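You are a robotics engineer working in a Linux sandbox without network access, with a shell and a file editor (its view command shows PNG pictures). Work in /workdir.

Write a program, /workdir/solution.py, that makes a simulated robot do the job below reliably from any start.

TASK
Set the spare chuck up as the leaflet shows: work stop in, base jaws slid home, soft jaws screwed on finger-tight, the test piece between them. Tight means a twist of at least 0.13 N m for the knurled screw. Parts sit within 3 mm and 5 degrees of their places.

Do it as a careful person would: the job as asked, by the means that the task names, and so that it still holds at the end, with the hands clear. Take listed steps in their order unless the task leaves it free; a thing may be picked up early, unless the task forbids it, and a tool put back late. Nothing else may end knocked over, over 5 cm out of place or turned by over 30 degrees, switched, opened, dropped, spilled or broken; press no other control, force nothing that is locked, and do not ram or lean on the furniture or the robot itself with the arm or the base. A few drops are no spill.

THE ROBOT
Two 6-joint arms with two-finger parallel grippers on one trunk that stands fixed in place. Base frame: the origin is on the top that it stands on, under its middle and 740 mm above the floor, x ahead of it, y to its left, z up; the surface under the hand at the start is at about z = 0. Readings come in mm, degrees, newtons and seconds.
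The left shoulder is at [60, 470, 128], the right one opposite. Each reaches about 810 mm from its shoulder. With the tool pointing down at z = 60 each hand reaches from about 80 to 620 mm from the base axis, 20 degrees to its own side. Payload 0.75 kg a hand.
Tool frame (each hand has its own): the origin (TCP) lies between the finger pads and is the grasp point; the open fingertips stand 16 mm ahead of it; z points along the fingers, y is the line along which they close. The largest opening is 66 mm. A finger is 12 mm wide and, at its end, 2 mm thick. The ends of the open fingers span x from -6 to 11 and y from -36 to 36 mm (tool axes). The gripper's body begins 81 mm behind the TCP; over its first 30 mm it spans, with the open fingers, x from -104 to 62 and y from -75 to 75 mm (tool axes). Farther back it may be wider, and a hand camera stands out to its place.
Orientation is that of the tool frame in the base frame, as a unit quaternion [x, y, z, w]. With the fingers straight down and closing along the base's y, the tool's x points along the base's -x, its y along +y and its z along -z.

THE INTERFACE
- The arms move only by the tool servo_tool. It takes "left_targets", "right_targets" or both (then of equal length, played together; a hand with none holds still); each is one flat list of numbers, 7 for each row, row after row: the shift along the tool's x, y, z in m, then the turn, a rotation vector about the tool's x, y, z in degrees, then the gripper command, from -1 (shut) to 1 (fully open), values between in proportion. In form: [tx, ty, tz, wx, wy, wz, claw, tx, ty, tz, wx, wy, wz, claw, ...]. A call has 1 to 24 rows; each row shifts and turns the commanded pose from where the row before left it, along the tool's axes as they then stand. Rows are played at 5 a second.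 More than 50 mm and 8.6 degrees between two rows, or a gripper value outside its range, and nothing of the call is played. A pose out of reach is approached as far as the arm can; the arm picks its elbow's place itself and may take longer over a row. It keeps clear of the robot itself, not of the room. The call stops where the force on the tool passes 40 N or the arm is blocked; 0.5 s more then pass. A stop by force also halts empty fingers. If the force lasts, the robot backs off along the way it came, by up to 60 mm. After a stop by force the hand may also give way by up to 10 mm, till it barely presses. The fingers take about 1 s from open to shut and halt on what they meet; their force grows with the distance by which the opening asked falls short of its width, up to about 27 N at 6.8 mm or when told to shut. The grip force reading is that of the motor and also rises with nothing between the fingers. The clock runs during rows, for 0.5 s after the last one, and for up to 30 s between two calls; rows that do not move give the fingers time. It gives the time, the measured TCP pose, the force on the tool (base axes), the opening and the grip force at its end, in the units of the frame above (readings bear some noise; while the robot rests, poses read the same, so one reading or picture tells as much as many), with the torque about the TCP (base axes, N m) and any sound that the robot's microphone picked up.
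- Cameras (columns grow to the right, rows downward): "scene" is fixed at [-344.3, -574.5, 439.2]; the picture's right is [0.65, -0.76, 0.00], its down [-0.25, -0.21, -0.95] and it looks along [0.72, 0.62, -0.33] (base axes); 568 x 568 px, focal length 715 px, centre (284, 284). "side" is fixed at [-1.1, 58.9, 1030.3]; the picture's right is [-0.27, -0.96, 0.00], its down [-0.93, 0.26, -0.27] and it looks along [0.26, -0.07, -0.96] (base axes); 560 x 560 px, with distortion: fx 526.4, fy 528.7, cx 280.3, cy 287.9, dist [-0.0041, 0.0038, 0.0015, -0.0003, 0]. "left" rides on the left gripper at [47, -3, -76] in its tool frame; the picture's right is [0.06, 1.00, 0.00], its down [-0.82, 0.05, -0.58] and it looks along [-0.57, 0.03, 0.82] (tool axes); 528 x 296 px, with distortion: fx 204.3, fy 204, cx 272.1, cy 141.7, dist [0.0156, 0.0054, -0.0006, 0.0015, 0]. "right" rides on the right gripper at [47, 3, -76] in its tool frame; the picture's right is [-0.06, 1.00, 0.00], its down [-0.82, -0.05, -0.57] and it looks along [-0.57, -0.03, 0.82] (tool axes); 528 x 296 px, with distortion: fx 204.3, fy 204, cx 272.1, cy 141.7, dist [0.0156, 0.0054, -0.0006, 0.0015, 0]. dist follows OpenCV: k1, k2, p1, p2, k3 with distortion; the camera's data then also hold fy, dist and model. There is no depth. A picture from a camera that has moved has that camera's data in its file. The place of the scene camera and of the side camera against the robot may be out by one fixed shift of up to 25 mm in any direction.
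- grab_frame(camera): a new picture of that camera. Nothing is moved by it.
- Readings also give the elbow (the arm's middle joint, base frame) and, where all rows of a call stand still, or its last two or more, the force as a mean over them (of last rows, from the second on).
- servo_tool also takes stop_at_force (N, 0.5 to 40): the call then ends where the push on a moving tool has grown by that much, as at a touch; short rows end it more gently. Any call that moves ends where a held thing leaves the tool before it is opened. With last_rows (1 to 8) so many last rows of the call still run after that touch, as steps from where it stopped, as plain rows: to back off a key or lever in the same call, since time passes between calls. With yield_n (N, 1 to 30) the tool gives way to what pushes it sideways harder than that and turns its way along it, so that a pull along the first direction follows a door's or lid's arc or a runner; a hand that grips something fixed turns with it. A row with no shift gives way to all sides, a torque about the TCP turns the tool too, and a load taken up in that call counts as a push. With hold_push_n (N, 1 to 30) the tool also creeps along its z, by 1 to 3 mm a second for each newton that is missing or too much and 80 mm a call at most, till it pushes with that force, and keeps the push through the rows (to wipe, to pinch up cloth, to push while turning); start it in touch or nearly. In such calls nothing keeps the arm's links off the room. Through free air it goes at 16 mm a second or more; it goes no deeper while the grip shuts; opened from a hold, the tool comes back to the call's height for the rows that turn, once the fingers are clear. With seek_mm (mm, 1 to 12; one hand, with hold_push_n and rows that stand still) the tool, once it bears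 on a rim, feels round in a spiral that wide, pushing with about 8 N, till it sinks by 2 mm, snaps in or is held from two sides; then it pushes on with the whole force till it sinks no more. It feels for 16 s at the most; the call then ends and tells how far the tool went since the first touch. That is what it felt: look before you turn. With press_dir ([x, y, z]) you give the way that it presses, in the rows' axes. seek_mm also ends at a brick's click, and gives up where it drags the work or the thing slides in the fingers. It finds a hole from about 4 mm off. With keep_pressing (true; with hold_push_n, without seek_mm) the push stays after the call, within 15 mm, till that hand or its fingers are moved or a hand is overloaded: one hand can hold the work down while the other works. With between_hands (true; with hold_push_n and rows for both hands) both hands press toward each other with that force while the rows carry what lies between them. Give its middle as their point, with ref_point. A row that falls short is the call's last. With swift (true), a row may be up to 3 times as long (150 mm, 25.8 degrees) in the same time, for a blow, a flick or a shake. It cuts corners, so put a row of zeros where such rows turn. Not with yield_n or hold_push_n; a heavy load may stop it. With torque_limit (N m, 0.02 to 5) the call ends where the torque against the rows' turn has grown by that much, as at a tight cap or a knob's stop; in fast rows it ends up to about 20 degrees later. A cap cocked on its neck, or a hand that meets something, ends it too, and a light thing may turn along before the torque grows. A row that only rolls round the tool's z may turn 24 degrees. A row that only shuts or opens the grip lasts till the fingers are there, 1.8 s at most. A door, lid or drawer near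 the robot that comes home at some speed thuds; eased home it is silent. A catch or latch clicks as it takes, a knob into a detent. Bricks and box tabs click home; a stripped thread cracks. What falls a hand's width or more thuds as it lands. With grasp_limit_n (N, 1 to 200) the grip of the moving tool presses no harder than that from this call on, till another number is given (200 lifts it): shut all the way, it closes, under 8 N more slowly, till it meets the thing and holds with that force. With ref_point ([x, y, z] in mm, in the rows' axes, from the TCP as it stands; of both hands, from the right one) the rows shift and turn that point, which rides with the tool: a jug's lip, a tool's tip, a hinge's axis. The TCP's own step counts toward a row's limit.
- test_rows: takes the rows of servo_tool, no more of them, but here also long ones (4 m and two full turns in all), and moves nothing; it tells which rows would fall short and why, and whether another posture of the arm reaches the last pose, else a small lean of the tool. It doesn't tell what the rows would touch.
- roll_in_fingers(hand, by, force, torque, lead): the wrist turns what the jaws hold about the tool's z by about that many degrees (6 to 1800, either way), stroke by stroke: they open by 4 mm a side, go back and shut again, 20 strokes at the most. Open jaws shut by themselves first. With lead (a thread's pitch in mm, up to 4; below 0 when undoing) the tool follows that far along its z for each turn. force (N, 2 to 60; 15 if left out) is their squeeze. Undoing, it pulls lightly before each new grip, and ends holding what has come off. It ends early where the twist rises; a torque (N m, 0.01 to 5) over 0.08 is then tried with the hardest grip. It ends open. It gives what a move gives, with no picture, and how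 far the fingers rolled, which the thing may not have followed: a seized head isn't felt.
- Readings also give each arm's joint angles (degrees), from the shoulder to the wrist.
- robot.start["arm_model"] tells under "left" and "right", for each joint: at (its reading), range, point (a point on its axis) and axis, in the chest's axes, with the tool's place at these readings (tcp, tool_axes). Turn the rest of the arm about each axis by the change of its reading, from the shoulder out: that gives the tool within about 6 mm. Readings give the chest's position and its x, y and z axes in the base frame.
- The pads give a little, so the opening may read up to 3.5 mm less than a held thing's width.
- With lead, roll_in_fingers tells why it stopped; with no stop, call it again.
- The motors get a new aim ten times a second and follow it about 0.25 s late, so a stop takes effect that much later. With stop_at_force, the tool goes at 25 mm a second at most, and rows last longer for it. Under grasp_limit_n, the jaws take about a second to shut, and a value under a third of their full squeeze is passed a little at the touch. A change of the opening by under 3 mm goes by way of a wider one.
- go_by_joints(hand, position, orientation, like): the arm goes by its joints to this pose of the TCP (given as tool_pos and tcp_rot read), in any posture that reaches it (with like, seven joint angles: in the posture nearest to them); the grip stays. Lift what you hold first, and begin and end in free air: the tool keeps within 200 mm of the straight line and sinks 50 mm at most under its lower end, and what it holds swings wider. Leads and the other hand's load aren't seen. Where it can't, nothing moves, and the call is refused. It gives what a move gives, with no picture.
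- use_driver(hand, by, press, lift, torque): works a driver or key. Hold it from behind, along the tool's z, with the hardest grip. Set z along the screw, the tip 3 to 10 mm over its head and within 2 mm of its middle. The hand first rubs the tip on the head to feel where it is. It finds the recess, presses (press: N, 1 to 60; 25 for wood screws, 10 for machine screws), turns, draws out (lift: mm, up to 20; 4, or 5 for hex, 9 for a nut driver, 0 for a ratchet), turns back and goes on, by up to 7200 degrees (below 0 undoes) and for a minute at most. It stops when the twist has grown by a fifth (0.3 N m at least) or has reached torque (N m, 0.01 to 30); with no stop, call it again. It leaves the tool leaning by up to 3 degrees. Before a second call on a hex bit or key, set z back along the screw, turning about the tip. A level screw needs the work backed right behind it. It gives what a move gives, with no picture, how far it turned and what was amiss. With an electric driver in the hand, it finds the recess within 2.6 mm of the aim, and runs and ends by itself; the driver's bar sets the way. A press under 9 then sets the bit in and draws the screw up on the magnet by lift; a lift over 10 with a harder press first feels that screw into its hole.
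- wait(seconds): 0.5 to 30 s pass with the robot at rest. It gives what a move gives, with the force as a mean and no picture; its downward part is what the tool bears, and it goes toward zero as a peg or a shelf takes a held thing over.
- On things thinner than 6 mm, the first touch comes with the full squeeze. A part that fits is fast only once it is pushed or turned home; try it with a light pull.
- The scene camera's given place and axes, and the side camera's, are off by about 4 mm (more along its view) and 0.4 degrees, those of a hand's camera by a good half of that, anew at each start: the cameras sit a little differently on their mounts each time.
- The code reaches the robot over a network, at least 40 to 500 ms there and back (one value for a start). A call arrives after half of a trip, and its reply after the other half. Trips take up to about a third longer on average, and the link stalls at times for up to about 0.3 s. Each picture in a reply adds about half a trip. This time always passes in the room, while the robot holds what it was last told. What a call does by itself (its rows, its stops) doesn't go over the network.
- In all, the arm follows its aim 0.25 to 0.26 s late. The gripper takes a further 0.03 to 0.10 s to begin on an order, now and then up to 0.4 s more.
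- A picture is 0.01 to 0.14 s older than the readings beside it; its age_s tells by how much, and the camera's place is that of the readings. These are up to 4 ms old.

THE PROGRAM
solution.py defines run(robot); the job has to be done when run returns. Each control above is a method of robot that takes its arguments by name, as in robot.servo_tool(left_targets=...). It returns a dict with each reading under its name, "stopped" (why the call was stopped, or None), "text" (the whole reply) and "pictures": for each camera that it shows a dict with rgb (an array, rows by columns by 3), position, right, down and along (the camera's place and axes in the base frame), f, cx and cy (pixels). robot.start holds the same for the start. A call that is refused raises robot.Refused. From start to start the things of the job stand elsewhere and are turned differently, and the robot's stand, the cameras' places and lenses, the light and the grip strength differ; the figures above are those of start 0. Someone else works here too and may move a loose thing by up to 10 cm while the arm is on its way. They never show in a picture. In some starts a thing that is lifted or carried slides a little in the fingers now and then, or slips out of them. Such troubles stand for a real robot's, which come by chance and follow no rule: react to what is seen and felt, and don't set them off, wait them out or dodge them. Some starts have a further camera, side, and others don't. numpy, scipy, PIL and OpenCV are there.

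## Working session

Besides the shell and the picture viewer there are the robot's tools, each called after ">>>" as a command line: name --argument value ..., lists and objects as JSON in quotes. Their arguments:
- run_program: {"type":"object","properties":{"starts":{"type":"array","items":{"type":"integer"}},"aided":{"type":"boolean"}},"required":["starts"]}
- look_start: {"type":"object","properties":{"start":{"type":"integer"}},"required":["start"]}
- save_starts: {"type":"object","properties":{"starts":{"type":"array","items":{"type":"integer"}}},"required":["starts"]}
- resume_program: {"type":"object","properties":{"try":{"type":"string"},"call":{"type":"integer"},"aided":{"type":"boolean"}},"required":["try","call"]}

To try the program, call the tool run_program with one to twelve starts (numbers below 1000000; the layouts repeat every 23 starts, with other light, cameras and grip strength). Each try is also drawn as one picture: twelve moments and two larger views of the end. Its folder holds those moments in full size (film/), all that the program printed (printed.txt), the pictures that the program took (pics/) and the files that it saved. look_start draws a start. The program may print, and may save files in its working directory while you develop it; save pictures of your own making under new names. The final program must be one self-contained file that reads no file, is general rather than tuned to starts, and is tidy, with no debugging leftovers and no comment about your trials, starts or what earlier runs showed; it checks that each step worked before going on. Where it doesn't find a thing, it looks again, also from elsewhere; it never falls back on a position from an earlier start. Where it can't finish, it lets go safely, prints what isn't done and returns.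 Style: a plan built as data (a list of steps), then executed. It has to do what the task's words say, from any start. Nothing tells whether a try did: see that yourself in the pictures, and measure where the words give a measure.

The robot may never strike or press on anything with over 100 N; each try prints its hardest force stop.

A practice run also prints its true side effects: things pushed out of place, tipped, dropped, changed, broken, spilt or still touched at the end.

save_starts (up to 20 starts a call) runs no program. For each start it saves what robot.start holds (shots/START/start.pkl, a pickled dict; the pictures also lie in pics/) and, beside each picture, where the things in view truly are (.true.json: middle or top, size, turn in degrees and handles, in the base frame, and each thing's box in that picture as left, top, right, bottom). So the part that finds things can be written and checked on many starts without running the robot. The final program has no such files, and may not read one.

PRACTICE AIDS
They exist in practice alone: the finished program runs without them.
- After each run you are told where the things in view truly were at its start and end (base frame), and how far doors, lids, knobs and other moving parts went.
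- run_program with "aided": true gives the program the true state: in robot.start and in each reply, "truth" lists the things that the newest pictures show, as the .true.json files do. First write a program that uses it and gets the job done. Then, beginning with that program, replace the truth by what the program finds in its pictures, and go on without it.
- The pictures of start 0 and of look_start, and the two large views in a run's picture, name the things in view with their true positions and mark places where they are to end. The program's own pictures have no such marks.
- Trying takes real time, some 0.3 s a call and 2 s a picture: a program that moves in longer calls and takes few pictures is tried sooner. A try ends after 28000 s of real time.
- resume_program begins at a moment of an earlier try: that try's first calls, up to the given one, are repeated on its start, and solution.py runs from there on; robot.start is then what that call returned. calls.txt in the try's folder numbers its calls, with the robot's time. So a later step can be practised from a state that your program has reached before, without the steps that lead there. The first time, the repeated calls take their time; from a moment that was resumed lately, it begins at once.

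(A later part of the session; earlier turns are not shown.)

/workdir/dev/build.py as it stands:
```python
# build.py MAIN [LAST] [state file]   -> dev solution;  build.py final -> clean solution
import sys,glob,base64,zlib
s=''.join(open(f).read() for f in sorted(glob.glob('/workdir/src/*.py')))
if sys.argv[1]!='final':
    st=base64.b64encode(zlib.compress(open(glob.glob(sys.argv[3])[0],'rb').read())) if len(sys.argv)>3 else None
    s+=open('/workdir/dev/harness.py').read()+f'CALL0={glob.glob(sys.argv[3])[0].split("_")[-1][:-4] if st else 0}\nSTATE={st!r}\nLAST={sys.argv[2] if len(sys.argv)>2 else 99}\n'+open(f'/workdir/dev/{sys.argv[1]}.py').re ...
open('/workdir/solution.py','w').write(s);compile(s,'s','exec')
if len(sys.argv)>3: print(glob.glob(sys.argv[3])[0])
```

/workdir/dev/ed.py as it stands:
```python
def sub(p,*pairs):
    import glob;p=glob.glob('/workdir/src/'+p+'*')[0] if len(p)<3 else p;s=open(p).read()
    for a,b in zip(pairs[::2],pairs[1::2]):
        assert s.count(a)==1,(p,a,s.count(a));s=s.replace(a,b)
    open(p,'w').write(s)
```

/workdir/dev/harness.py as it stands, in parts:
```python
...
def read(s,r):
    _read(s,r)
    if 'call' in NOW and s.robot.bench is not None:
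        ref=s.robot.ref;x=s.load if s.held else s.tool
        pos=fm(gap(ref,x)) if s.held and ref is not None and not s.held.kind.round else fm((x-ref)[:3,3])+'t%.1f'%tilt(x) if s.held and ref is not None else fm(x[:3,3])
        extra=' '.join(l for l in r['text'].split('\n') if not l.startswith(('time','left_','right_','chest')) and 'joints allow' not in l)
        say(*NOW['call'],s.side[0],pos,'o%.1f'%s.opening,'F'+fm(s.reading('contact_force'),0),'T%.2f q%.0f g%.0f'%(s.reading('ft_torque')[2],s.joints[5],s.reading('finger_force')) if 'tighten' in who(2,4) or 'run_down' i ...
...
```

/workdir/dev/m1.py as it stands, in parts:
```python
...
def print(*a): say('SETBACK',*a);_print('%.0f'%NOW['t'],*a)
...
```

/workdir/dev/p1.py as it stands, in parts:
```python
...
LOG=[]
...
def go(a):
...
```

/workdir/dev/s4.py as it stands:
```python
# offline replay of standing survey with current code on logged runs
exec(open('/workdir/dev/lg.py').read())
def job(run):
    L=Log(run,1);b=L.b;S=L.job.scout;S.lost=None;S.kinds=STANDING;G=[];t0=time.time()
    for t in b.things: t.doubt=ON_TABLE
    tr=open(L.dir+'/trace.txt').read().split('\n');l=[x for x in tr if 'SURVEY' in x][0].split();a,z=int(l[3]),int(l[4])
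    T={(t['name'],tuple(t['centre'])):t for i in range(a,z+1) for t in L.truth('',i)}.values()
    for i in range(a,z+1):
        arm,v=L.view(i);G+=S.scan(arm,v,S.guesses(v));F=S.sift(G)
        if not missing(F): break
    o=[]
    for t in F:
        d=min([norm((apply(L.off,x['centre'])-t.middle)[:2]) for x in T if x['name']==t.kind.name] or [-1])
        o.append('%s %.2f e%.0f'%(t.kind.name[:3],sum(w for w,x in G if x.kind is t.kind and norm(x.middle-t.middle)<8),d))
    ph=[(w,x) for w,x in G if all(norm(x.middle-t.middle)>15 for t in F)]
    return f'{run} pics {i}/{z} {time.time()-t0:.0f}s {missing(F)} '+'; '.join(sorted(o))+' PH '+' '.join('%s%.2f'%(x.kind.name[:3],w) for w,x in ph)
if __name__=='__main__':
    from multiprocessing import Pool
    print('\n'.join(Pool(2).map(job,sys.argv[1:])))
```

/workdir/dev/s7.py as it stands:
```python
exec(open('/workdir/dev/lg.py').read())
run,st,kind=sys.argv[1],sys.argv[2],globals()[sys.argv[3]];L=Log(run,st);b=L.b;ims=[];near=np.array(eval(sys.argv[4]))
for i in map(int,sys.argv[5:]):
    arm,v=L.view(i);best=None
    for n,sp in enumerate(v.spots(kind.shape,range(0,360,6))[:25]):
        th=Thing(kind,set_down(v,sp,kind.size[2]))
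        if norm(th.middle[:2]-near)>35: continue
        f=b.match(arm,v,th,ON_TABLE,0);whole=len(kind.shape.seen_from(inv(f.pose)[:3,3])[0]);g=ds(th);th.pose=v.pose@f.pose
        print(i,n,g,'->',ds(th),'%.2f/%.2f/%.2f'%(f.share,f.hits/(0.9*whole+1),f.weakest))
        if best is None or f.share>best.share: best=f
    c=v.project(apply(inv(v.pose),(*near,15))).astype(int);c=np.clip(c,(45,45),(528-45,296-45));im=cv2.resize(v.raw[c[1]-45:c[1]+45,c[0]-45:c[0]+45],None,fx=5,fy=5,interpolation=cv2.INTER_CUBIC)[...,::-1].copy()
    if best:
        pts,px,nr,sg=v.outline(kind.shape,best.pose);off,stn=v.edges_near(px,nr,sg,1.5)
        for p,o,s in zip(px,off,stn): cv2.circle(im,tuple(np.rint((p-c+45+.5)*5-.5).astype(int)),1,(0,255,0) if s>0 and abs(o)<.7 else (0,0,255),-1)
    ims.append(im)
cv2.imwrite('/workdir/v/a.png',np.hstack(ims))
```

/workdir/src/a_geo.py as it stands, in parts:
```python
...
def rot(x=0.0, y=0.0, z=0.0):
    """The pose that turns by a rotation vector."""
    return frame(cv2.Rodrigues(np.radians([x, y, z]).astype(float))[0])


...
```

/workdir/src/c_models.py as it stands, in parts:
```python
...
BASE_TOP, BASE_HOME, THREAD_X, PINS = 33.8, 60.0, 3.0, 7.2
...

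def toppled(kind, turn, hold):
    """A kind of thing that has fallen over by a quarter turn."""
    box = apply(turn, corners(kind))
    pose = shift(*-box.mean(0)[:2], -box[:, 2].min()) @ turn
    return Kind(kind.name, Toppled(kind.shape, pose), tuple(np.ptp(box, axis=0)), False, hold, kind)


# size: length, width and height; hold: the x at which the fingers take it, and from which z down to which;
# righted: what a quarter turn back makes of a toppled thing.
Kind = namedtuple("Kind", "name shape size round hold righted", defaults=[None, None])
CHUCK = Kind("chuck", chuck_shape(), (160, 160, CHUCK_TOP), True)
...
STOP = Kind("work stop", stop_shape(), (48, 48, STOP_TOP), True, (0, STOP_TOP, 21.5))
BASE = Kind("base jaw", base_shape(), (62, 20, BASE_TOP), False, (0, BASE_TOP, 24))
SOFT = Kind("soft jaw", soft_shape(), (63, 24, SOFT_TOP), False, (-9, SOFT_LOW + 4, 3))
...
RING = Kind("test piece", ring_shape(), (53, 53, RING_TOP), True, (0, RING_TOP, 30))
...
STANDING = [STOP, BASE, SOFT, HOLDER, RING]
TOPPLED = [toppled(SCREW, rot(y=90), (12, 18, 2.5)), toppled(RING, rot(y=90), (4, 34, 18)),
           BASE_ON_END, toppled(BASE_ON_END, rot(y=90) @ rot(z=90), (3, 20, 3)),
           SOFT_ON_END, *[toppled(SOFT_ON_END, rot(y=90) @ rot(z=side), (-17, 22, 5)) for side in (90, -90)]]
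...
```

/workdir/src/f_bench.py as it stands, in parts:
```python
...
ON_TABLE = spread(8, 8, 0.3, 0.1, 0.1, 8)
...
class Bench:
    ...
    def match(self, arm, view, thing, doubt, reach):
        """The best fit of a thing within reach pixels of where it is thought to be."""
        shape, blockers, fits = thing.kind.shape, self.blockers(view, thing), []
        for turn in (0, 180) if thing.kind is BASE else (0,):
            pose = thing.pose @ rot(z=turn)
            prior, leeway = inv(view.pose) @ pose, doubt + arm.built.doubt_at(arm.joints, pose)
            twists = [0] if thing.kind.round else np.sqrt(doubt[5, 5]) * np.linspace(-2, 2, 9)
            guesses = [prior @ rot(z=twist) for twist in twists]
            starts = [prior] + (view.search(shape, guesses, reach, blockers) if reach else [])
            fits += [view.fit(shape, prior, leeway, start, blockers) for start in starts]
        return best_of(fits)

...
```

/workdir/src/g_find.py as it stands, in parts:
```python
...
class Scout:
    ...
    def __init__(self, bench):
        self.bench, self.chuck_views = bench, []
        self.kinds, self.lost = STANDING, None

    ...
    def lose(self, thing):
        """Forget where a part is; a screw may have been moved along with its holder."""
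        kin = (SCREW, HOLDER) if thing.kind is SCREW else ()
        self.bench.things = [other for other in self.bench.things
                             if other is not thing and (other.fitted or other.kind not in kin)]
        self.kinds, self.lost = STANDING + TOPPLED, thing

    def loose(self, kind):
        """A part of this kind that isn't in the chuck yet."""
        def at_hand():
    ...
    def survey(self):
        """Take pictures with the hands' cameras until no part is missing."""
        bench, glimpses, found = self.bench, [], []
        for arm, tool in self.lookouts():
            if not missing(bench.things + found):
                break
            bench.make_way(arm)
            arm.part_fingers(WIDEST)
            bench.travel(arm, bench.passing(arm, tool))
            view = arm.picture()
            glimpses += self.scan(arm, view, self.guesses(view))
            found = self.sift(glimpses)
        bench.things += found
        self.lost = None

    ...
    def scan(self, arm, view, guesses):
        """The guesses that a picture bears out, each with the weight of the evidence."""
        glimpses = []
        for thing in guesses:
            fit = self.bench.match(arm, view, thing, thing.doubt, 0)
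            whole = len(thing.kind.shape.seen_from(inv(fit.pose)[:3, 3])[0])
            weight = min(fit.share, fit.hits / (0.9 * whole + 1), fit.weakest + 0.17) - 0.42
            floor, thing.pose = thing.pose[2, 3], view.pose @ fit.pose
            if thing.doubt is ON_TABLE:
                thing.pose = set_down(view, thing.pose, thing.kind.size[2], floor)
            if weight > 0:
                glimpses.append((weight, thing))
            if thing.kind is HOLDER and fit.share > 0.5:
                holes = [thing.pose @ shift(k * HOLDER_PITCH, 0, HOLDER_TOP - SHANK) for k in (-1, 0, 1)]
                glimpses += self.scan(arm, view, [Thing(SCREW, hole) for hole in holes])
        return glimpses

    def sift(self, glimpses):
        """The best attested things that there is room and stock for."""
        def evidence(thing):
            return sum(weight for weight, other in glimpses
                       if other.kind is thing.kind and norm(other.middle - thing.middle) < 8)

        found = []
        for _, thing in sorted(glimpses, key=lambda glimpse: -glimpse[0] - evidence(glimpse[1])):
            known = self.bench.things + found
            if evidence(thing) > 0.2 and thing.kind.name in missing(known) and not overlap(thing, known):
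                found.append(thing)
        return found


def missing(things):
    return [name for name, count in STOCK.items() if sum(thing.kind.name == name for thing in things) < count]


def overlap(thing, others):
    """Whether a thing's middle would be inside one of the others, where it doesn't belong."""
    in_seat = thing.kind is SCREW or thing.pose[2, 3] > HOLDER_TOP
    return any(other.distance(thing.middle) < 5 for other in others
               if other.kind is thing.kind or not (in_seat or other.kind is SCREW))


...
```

View /workdir/v/a.png

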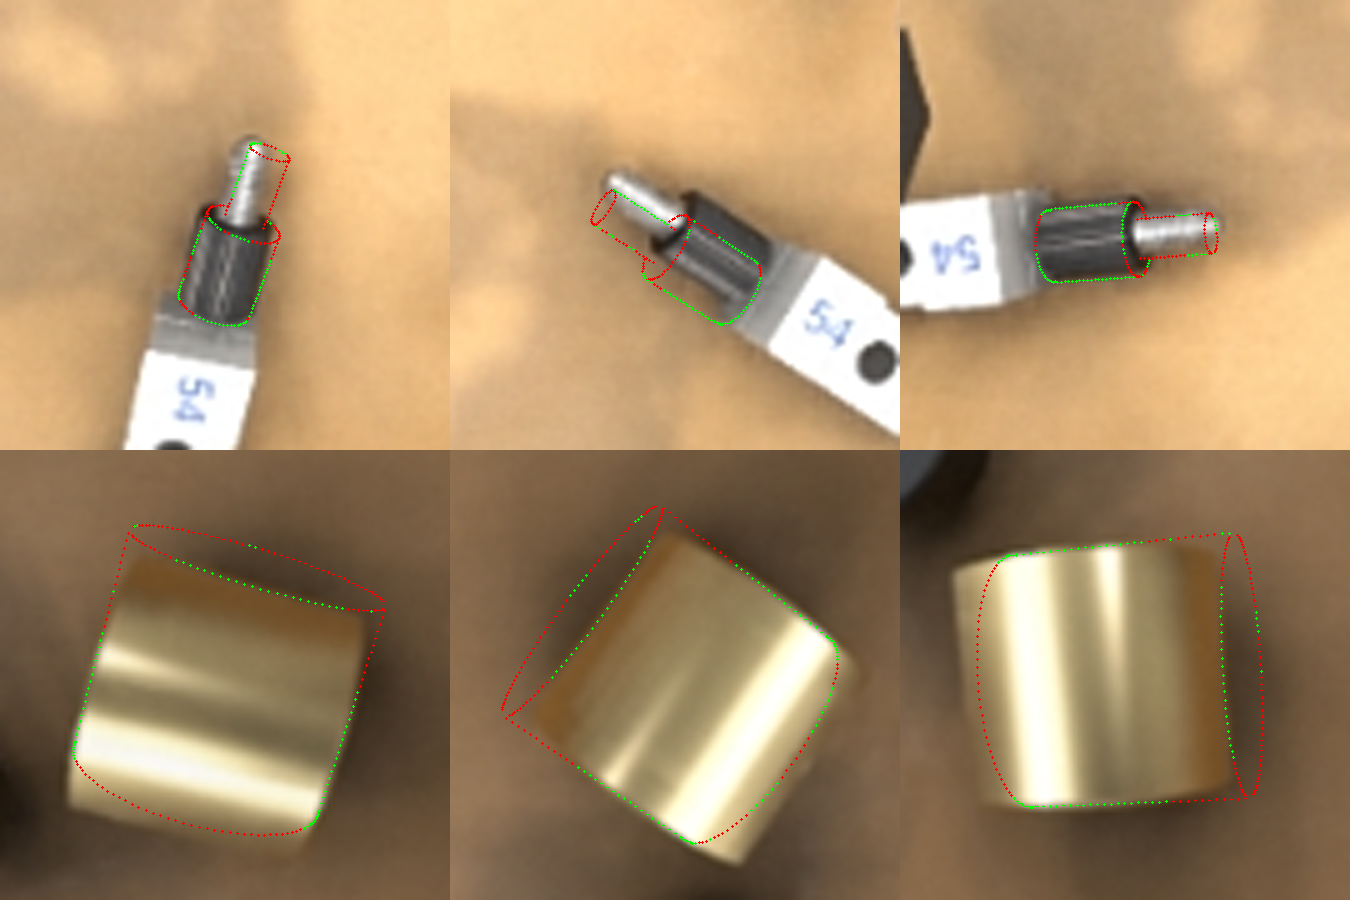

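```bash
cd /workdir && python3 - <<'E'
exec(open('dev/ed.py').read())
sub('c','''def toppled(kind, turn, hold):''','''def toppled(kind, turn, hold, twins=(0,)):''',
'''False, hold, kind)''','''False, hold, twins, kind)''',
'''# righted: what a quarter turn back makes of a toppled thing.
Kind = namedtuple("Kind", "name shape size round hold righted", defaults=[None, None])''',
'''# twins: the turns at which it looks much alike; righted: what a quarter turn back makes of a toppled thing.
Kind = namedtuple("Kind", "name shape size round hold twins righted", defaults=[None, (0,), None])''',
"(0, BASE_TOP, 24))","(0, BASE_TOP, 24), (0, 180))",
"toppled(RING, rot(y=90), (4, 34, 18)),","toppled(RING, rot(y=90), (4, 34, 18), (0, 90, 180, 270)),")
sub('f',"for turn in (0, 180) if thing.kind is BASE else (0,):","for turn in thing.kind.twins:")
sub('g','''            fit = self.bench.match(arm, view, thing, thing.doubt, 0)
''','''            fit = self.bench.match(arm, view, thing, thing.doubt, 0)
            if thing.kind.righted and fit.share > 0.33:
                fit = self.bench.match(arm, view, thing, thing.doubt, 8)
''')
E
time python3 dev/s6.py
```

```text
021s4 0 base jaw 20s TOPPLED3 [335. 179.   0.] 90 t0 0.85 e4 | BASE 0.10@33,18 TOPPLED3 0.08@32,18
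021s4 1 base jaw 19s BASE_ON_END [193. 249.   0.] -149 t0 0.95 e2; TOPPLED3 [334. 179.   0.] 90 t0 0.75 e2 | 
021s4 2 soft jaw 31s SOFT [ 240. -161.    0.] 31 t0 1.12 e1; TOPPLED6 [265. -86.   5.] -2 t19 0.45 e76; TOPPLED5 [380. -91.   1.] -174 t12 0.24 e159 | TOPPLED6 0.09@25,4 TOPPLED6 0.07@44,-15 TOPPLED5 0.03@39,-23
021s4 3 soft jaw 27s SOFT_ON_END [ 187. -247.    0.] -0 t0 1.12 e1; SOFT [ 240. -160.    0.] 32 t0 0.78 e2 | TOPPLED5 0.06@38,-24 TOPPLED6 0.05@26,-9 SOFT_ON_END 0.05@17,-26 TOPPLED6 0.03@39,-24
021s4 4 knurled screw 5s TOPPLED0 [ 385. -148.    0.] 29 t0 0.58 e0 | TOPPLED0 0.12@25,-16 TOPPLED0 0.06@42,-25 TOPPLED0 0.06@25,-31 TOPPLED0 0.05@39,-24
021s4 5 knurled screw 5s TOPPLED0 [ 249. -311.    0.] 28 t0 0.32 e2 | TOPPLED0 0.02@25,-10
021s4 6 test piece 16s TOPPLED1 [370. 253.   0.] 30 t0 1.29 e2; TOPPLED1 [326. 186.   0.] -3 t0 0.21 e80 | TOPPLED1 0.23@34,19 TOPPLED1 0.13@38,23 TOPPLED1 0.03@38,17 TOPPLED1 0.03@29,18
021s8 0 base jaw 20s TOPPLED3 [279. 264.   0.] -90 t0 1.51 e3 | TOPPLED3 0.01@40,20 TOPPLED3 0.01@26,26 TOPPLED3 0.01@25,18
021s8 1 base jaw 20s TOPPLED3 [279. 264.   0.] -90 t0 0.96 e3 | BASE_ON_END 0.18@28,29 TOPPLED3 0.11@29,26 BASE 0.07@29,27 BASE 0.04@26,18
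021s8 2 soft jaw 30s SOFT [255. -81.   0.] 61 t0 1.65 e1; SOFT_ON_END [ 264. -163.    0.] 1 t0 0.67 e1; TOPPLED6 [282.   2.   8.] -3 t20 0.26 e84 | SOFT_ON_END 0.37@24,-9 TOPPLED5 0.35@25,-7 TOPPLED5 0.35@24,-8 TOPPLED6 0.17@25,-6
021s8 3 soft jaw 29s SOFT_ON_END [ 264. -163.    0.] 0 t0 1.11 e1; SOFT [255. -81.   0.] 61 t0 0.81 e1 | TOPPLED5 0.10@26,0 TOPPLED6 0.09@28,-1 TOPPLED6 0.08@28,1 TOPPLED6 0.07@26,2
021s8 4 knurled screw 6s TOPPLED0 [ 391. -216.    0.] 6 t0 0.61 e1; TOPPLED0 [ 346. -277.    0.] -10 t0 0.31 e1 | TOPPLED0 0.18@42,-24 TOPPLED0 0.06@26,-12 TOPPLED0 0.06@26,-14 TOPPLED0 0.05@41,-19
021s8 5 knurled screw 6s TOPPLED0 [ 346. -277.    0.] -5 t0 0.73 e1; TOPPLED0 [ 392. -215.    0.] 4 t0 0.47 e1; TOPPLED0 [ 436. -254.    0.] -78 t0 0.36 e23 | TOPPLED0 0.21@36,-28 TOPPLED0 0.06@27,-16 TOPPLED0 0.05@27,-13 TOPPLED0 0.02@48,-24
021s8 6 test piece 11s TOPPLED1 [441. 354.   0.] 60 t0 1.42 e1 | TOPPLED1 0.21@45,35 TOPPLED1 0.04@46,34
real	2m5.474s
user	4m3.829s
sys	0m0.346s
```

```bash
cd /workdir && python3 - <<'E'
exec(open('dev/ed.py').read())
sub('g','''            weight = min(fit.share, fit.hits / (0.9 * whole + 1), fit.weakest + 0.17) - 0.42
''','''            weight = min(fit.share, fit.hits / (0.9 * whole + 1), fit.weakest + 0.17)
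            weight -= 0.42 if thing.doubt is ON_TABLE else 0.53
''',
'''        self.bench, self.chuck_views = bench, []
''','''        self.bench, self.chuck_views, self.disproved = bench, [], []
''',
'''        self.kinds, self.lost = STANDING + TOPPLED, thing
''','''        self.kinds, self.lost = STANDING + TOPPLED, thing
        if thing.kind.righted:
            self.disproved.append((-0.5, thing))
''',
"bench, glimpses, found = self.bench, [], []","bench, glimpses, found = self.bench, list(self.disproved), []",
"        for _, thing in sorted(glimpses,","        for weight, thing in sorted(glimpses,",
"            if evidence(thing) > 0.2 and thing.kind.name in missing(known) and not overlap(thing, known):",
"            if min(weight, evidence(thing) - 0.2) > 0 and thing.kind.name in missing(known) and not overlap(thing, known):")
E
time python3 dev/s6.py | cut -c1-200; time python3 dev/p1.py 0 2;  time python3 dev/p1.py 1 2
```

```text
021s4 0 base jaw 20s TOPPLED3 [335. 179.   0.] 90 t0 0.85 e4 | BASE 0.10@33,18 TOPPLED3 0.08@32,18
021s4 1 base jaw 19s BASE_ON_END [193. 249.   0.] -149 t0 0.95 e2; TOPPLED3 [334. 179.   0.] 90 t0 0.75 e2 | 
021s4 2 soft jaw 30s SOFT [ 240. -161.    0.] 31 t0 1.12 e1; TOPPLED6 [265. -86.   5.] -2 t19 0.23 e76 | TOPPLED6 0.07@44,-15 TOPPLED5 0.04@38,-9 TOPPLED5 0.03@39,-23
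021s4 3 soft jaw 28s SOFT_ON_END [ 187. -247.    0.] -0 t0 1.12 e1; SOFT [ 240. -160.    0.] 32 t0 0.78 e2 | TOPPLED5 0.06@38,-24 SOFT_ON_END 0.05@17,-26 TOPPLED6 0.03@39,-24
021s4 4 knurled screw 5s TOPPLED0 [ 385. -148.    0.] 29 t0 0.58 e0 | TOPPLED0 0.12@25,-16 TOPPLED0 0.06@42,-25 TOPPLED0 0.06@25,-31 TOPPLED0 0.05@39,-24
021s4 5 knurled screw 5s TOPPLED0 [ 249. -311.    0.] 28 t0 0.32 e2 | 
021s4 6 test piece 16s TOPPLED1 [370. 253.   0.] 30 t0 1.29 e2; TOPPLED1 [326. 186.   0.] -3 t0 0.21 e80 | TOPPLED1 0.23@34,19 TOPPLED1 0.13@38,23 TOPPLED1 0.03@38,17 TOPPLED1 0.03@29,18
021s8 0 base jaw 19s TOPPLED3 [279. 264.   0.] -90 t0 1.51 e3 | TOPPLED3 0.01@26,26
021s8 1 base jaw 19s TOPPLED3 [279. 264.   0.] -90 t0 0.96 e3 | BASE_ON_END 0.18@28,29 TOPPLED3 0.11@29,26 BASE 0.07@29,27
021s8 2 soft jaw 29s SOFT [255. -81.   0.] 61 t0 1.65 e1; SOFT_ON_END [ 264. -163.    0.] 1 t0 0.67 e1 | SOFT_ON_END 0.37@24,-9 TOPPLED5 0.35@25,-7 TOPPLED5 0.35@24,-8 TOPPLED6 0.17@25,-6
021s8 3 soft jaw 28s SOFT_ON_END [ 264. -163.    0.] 0 t0 1.11 e1; SOFT [255. -81.   0.] 61 t0 0.81 e1 | SOFT_ON_END 0.02@25,-17 SOFT_ON_END 0.02@25,-18 SOFT_ON_END 0.01@25,-9
021s8 4 knurled screw 6s TOPPLED0 [ 391. -216.    0.] 6 t0 0.61 e1; TOPPLED0 [ 346. -277.    0.] -10 t0 0.31 e1 | TOPPLED0 0.18@42,-24 TOPPLED0 0.06@26,-12 TOPPLED0 0.06@26,-14 TOPPLED0 0.05@41,-19
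021s8 5 knurled screw 6s TOPPLED0 [ 346. -277.    0.] -5 t0 0.73 e1; TOPPLED0 [ 392. -215.    0.] 4 t0 0.47 e1; TOPPLED0 [ 436. -254.    0.] -78 t0 0.36 e23 | TOPPLED0 0.21@36,-28 TOPPLED0 0.06@27,-16
021s8 6 test piece 11s TOPPLED1 [441. 354.   0.] 60 t0 1.42 e1 | TOPPLED1 0.21@45,35 TOPPLED1 0.04@46,34
0 [285.  50.] 4s bL20/54 sR20/20 kR0/2 kR30/30 tL0/3
2 [285. 100.] 5s wL0/1 bL10/10 sR30/32 sR20/20 kR20/24 kR40/40 kR-10/15 tL0/6
4 [335.   0.] 4s bL30/127 sR20/20 kR20/26 tL-10/15
6 [185. 100.] 5s kL20/20 kR30/30 kR0/1
8 [335. 100.] 6s bL-30/62 sL10/10 sR30/34 kR20/22 kR50/50 kR30/30 tL0/4
10 [335.  50.] 5s bL30/30 sR10/14 sR30/30 sR10/24 kR10/12 kR30/31 kR-10/15 tL0/7
12 [235.  50.] 3s wL0/1 bL10/10 sR20/20 kR0/1 kR20/27 tL0/3
14 [235.  50.] 3s bL10/10 sL10/12 kR20/20 kR0/1 tL0/6
16 [285.  50.] 4s bL20/23 sR20/20 kR0/2 kR30/30 kR0/1 tL0/6
18 [235.  50.] 3s bL10/10 sR20/20 kR20/20 kR0/1 tL0/4
20 [185.   0.] 3s bL-10/26 bL20/20 kR0/5 tL0/3
22 [335.  50.] 5s bL20/41 sR30/30 sR10/10 kR10/10 kR30/31 kR-10/15 tL0/5
Still running in the background as job /tmp/bash_jobs.1000/d7e461a15951 (pid 5461).
real	2m2.876s
user	3m58.852s
sys	0m0.303s

real	0m27.295s
user	0m48.981s
sys	0m0.136s
```

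```bash
kill -- -$(cat /tmp/bash_jobs.1000/d7e461a15951/pid); cd /workdir; cat > /tmp/pp.py <<'E'
import sys;sys.argv=['x','1','1']
src=open('/workdir/dev/p1.py').read().split("if __name__")[0];exec(src)
import cProfile,pstats,signal
def h(*a): raise KeyboardInterrupt
signal.signal(signal.SIGALRM,h);signal.alarm(100)
pr=cProfile.Profile();pr.enable()
try: print(go((0,1)))
except KeyboardInterrupt: print(LOG)
pr.disable();pstats.Stats(pr).sort_stats('cumtime').print_stats(18)
E
python3 /tmp/pp.py | cut -c1-150
```

```text
['wL0/0', 'B20L0/0', '(down)', 'B20L40/40', '(down)', 'B62L-30/55', '(down)', 'bL0/0', 'bL0/0', 'bL20/54', 'S24R-30/55', '(down)', 'S63R50/50', '(down
         66560295 function calls (65930927 primitive calls) in 99.999 seconds

   Ordered by: cumulative time
   List reduced from 302 to 18 due to restriction <18>

   ncalls  tottime  percall  cumtime  percall filename:lineno(function)
        1    0.000    0.000  100.000  100.000 <string>:48(fit_test_piece)
       11    0.000    0.000   99.991    9.090 <string>:29(w)
       11    0.000    0.000   99.989    9.090 <string>:26(fetch)
       11    0.000    0.000   99.989    9.090 <string>:123(fetch)
      948    0.467    0.000   99.684    0.105 <string>:59(plan_grasp)
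    84496    4.216    0.000   98.246    0.001 <string>:41(strain)
        7    0.006    0.001   95.188   13.598 <string>:134(station)
        3    0.000    0.000   63.868   21.289 <string>:20(fit_base_jaw)
        3    0.000    0.000   63.868   21.289 <string>:187(slide)
      202    0.001    0.000   55.391    0.274 <string>:130(righting)
854848/253910    0.655    0.000   53.382    0.000 {built-in method builtins.min}
    42925    0.030    0.000   53.360    0.001 <string>:114(clearance)
   643863    0.195    0.000   53.196    0.000 <string>:115(<genexpr>)
   600939    0.642    0.000   53.001    0.000 <string>:33(clearance)
   600938    0.271    0.000   44.909    0.000 <string>:59(clearance)
  2277767   13.501    0.000   44.165    0.000 <string>:61(<genexpr>)
        8    0.000    0.000   36.122    4.515 <string>:160(lower)
        6    0.000    0.000   34.563    5.761 <string>:24(stack)
```

```bash
cd /workdir && python3 dev/build.py m1
```

```text
(no output)
```

>>> run_program --starts '[20,3]' --aided true

```text
start 20: the program ran to its end; ended at 979 s after 534 calls; force stops 0; side effects: none; picture: runs/022_start20/film.png
truly, at the start (base frame, mm): work stop middle [277.0, 158.0, 17.0], turned -88.0 degrees; base jaw middle [96.0, 179.0, 21.0], turned -167.0 degrees; soft jaw middle [177.0, -161.0, 15.0], turned 2.0 degrees; base jaw middle [177.0, 178.0, 21.0], turned 37.0 degrees; soft jaw middle [78.0, -227.0, 15.0], turned -17.0 degrees; base jaw middle [224.0, 332.0, 21.0], turned -178.0 degrees; soft jaw middle [58.0, -290.0, 15.0], turned -155.0 degrees; test piece middle [350.0, 320.0, 24.0], turned -67.0 degrees; knurled screw middle [287.0, -237.0, 25.0], turned -82.0 degrees; knurled screw middle [294.0, -287.0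, 25.0], turned -82.0 degrees; knurled screw middle [301.0, -336.0, 25.0], turned -82.0 degrees; g clamp middle [495.0, 440.0, 13.0], turned -80.0 degrees; screw holder middle [294.0, -287.0, 12.0], turned -82.0 degrees; parts bin middle [435.0, -490.0, 63.0], turned -90.0 degrees; leaflet middle [433.0, 44.0, 133.0], turned -93.0 degrees
truly, at the end (base frame, mm): work stop middle [185.0, 0.0, 69.0], turned -91.0 degrees; base jaw middle [215.0, 53.0, 69.0], turned 60.0 degrees; soft jaw middle [126.0, 0.0, 97.0], turned 180.0 degrees; base jaw middle [124.0, 0.0, 69.0], turned 180.0 degrees; soft jaw middle [214.0, 50.0, 97.0], turned 60.0 degrees; base jaw middle [215.0, -52.0, 69.0], turned -60.0 degrees; soft jaw middle [214.0, -50.0, 97.0], turned -60.0 degrees; test piece middle [184.0, 0.0, 110.0], turned 90.0 degrees; knurled screw middle [121.0, 0.0, 97.0], turned -154.0 degrees; knurled screw middle [217.0, 55.0, 97.0], turned -102.0 degrees; knurled screw middle [217.0, -55.0, 97.0], turned -117.0 degrees; screw holder middle [293.0, -287.0, 12.0], turned -81.0 degrees; parts bin middle [435.0, -490.0, 63.0], turned -90.0 degrees; g clamp middle [495.0, 440.0, 13.0], turned -80.0 degrees; leaflet middle [433.0, 44.0, 133.0], turned -93.0 degrees
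726 tighten the screw (slot 2): the fingers didn't shut on the screw

start 3: the program ran to its end; ended at 613 s after 306 calls; force stops 0; side effects: none; picture: runs/022_start3/film.png
truly, at the start (base frame, mm): work stop middle [363.0, 277.0, 17.0], turned 25.0 degrees; base jaw middle [334.0, 206.0, 21.0], turned -14.0 degrees; soft jaw middle [266.0, -105.0, 15.0], turned -13.0 degrees; base jaw middle [161.0, 196.0, 21.0], turned 179.0 degrees; soft jaw middle [162.0, -99.0, 15.0], turned 25.0 degrees; base jaw middle [262.0, 310.0, 21.0], turned 167.0 degrees; soft jaw middle [218.0, -284.0, 15.0], turned 114.0 degrees; test piece middle [270.0, 407.0, 24.0], turned -79.0 degrees; knurled screw middle [410.0, -172.0, 25.0], turned -109.0 degrees; knurled screw middle [394.0, -219.0, 25.0], turned -109.0 degrees; knurled screw middle [377.0, -266.0, 25.0], turned -109.0 degrees; screw holder middle [394.0, -219.0, 12.0], turned -109.0 degrees; leaflet middle [566.0, -5.0, 133.0], turned -89.0 degrees; parts bin middle [535.0, -440.0, 63.0], turned -90.0 degrees
truly, at the end (base frame, mm): work stop middle [349.0, 310.0, 23.0], turned 22.0 degrees; base jaw middle [334.0, 206.0, 21.0], turned -14.0 degrees; soft jaw middle [266.0, -105.0, 15.0], turned -13.0 degrees; base jaw middle [161.0, 196.0, 21.0], turned 179.0 degrees; soft jaw middle [162.0, -99.0, 15.0], turned 25.0 degrees; base jaw middle [262.0, 310.0, 21.0], turned 167.0 degrees; soft jaw middle [218.0, -284.0, 15.0], turned 114.0 degrees; test piece middle [270.0, 407.0, 24.0], turned -79.0 degrees; knurled screw middle [410.0, -172.0, 25.0], turned -109.0 degrees; knurled screw middle [394.0, -219.0, 25.0], turned -109.0 degrees; knurled screw middle [377.0, -266.0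, 25.0], turned -109.0 degrees; screw holder middle [394.0, -219.0, 12.0], turned -109.0 degrees; parts bin middle [535.0, -440.0, 63.0], turned -90.0 degrees; g clamp middle [595.0, 490.0, 13.0], turned -80.0 degrees; leaflet middle [566.0, -5.0, 133.0], turned -89.0 degrees
198 put the work stop in: the work stop has slipped from the fingers
346 put the work stop in: no work stop can be found
470 put the work stop in: no work stop can be found
592 put the work stop in: no work stop can be found
608 put the work stop in: the work stop isn't where it was
613 GAVE UP at 1
```

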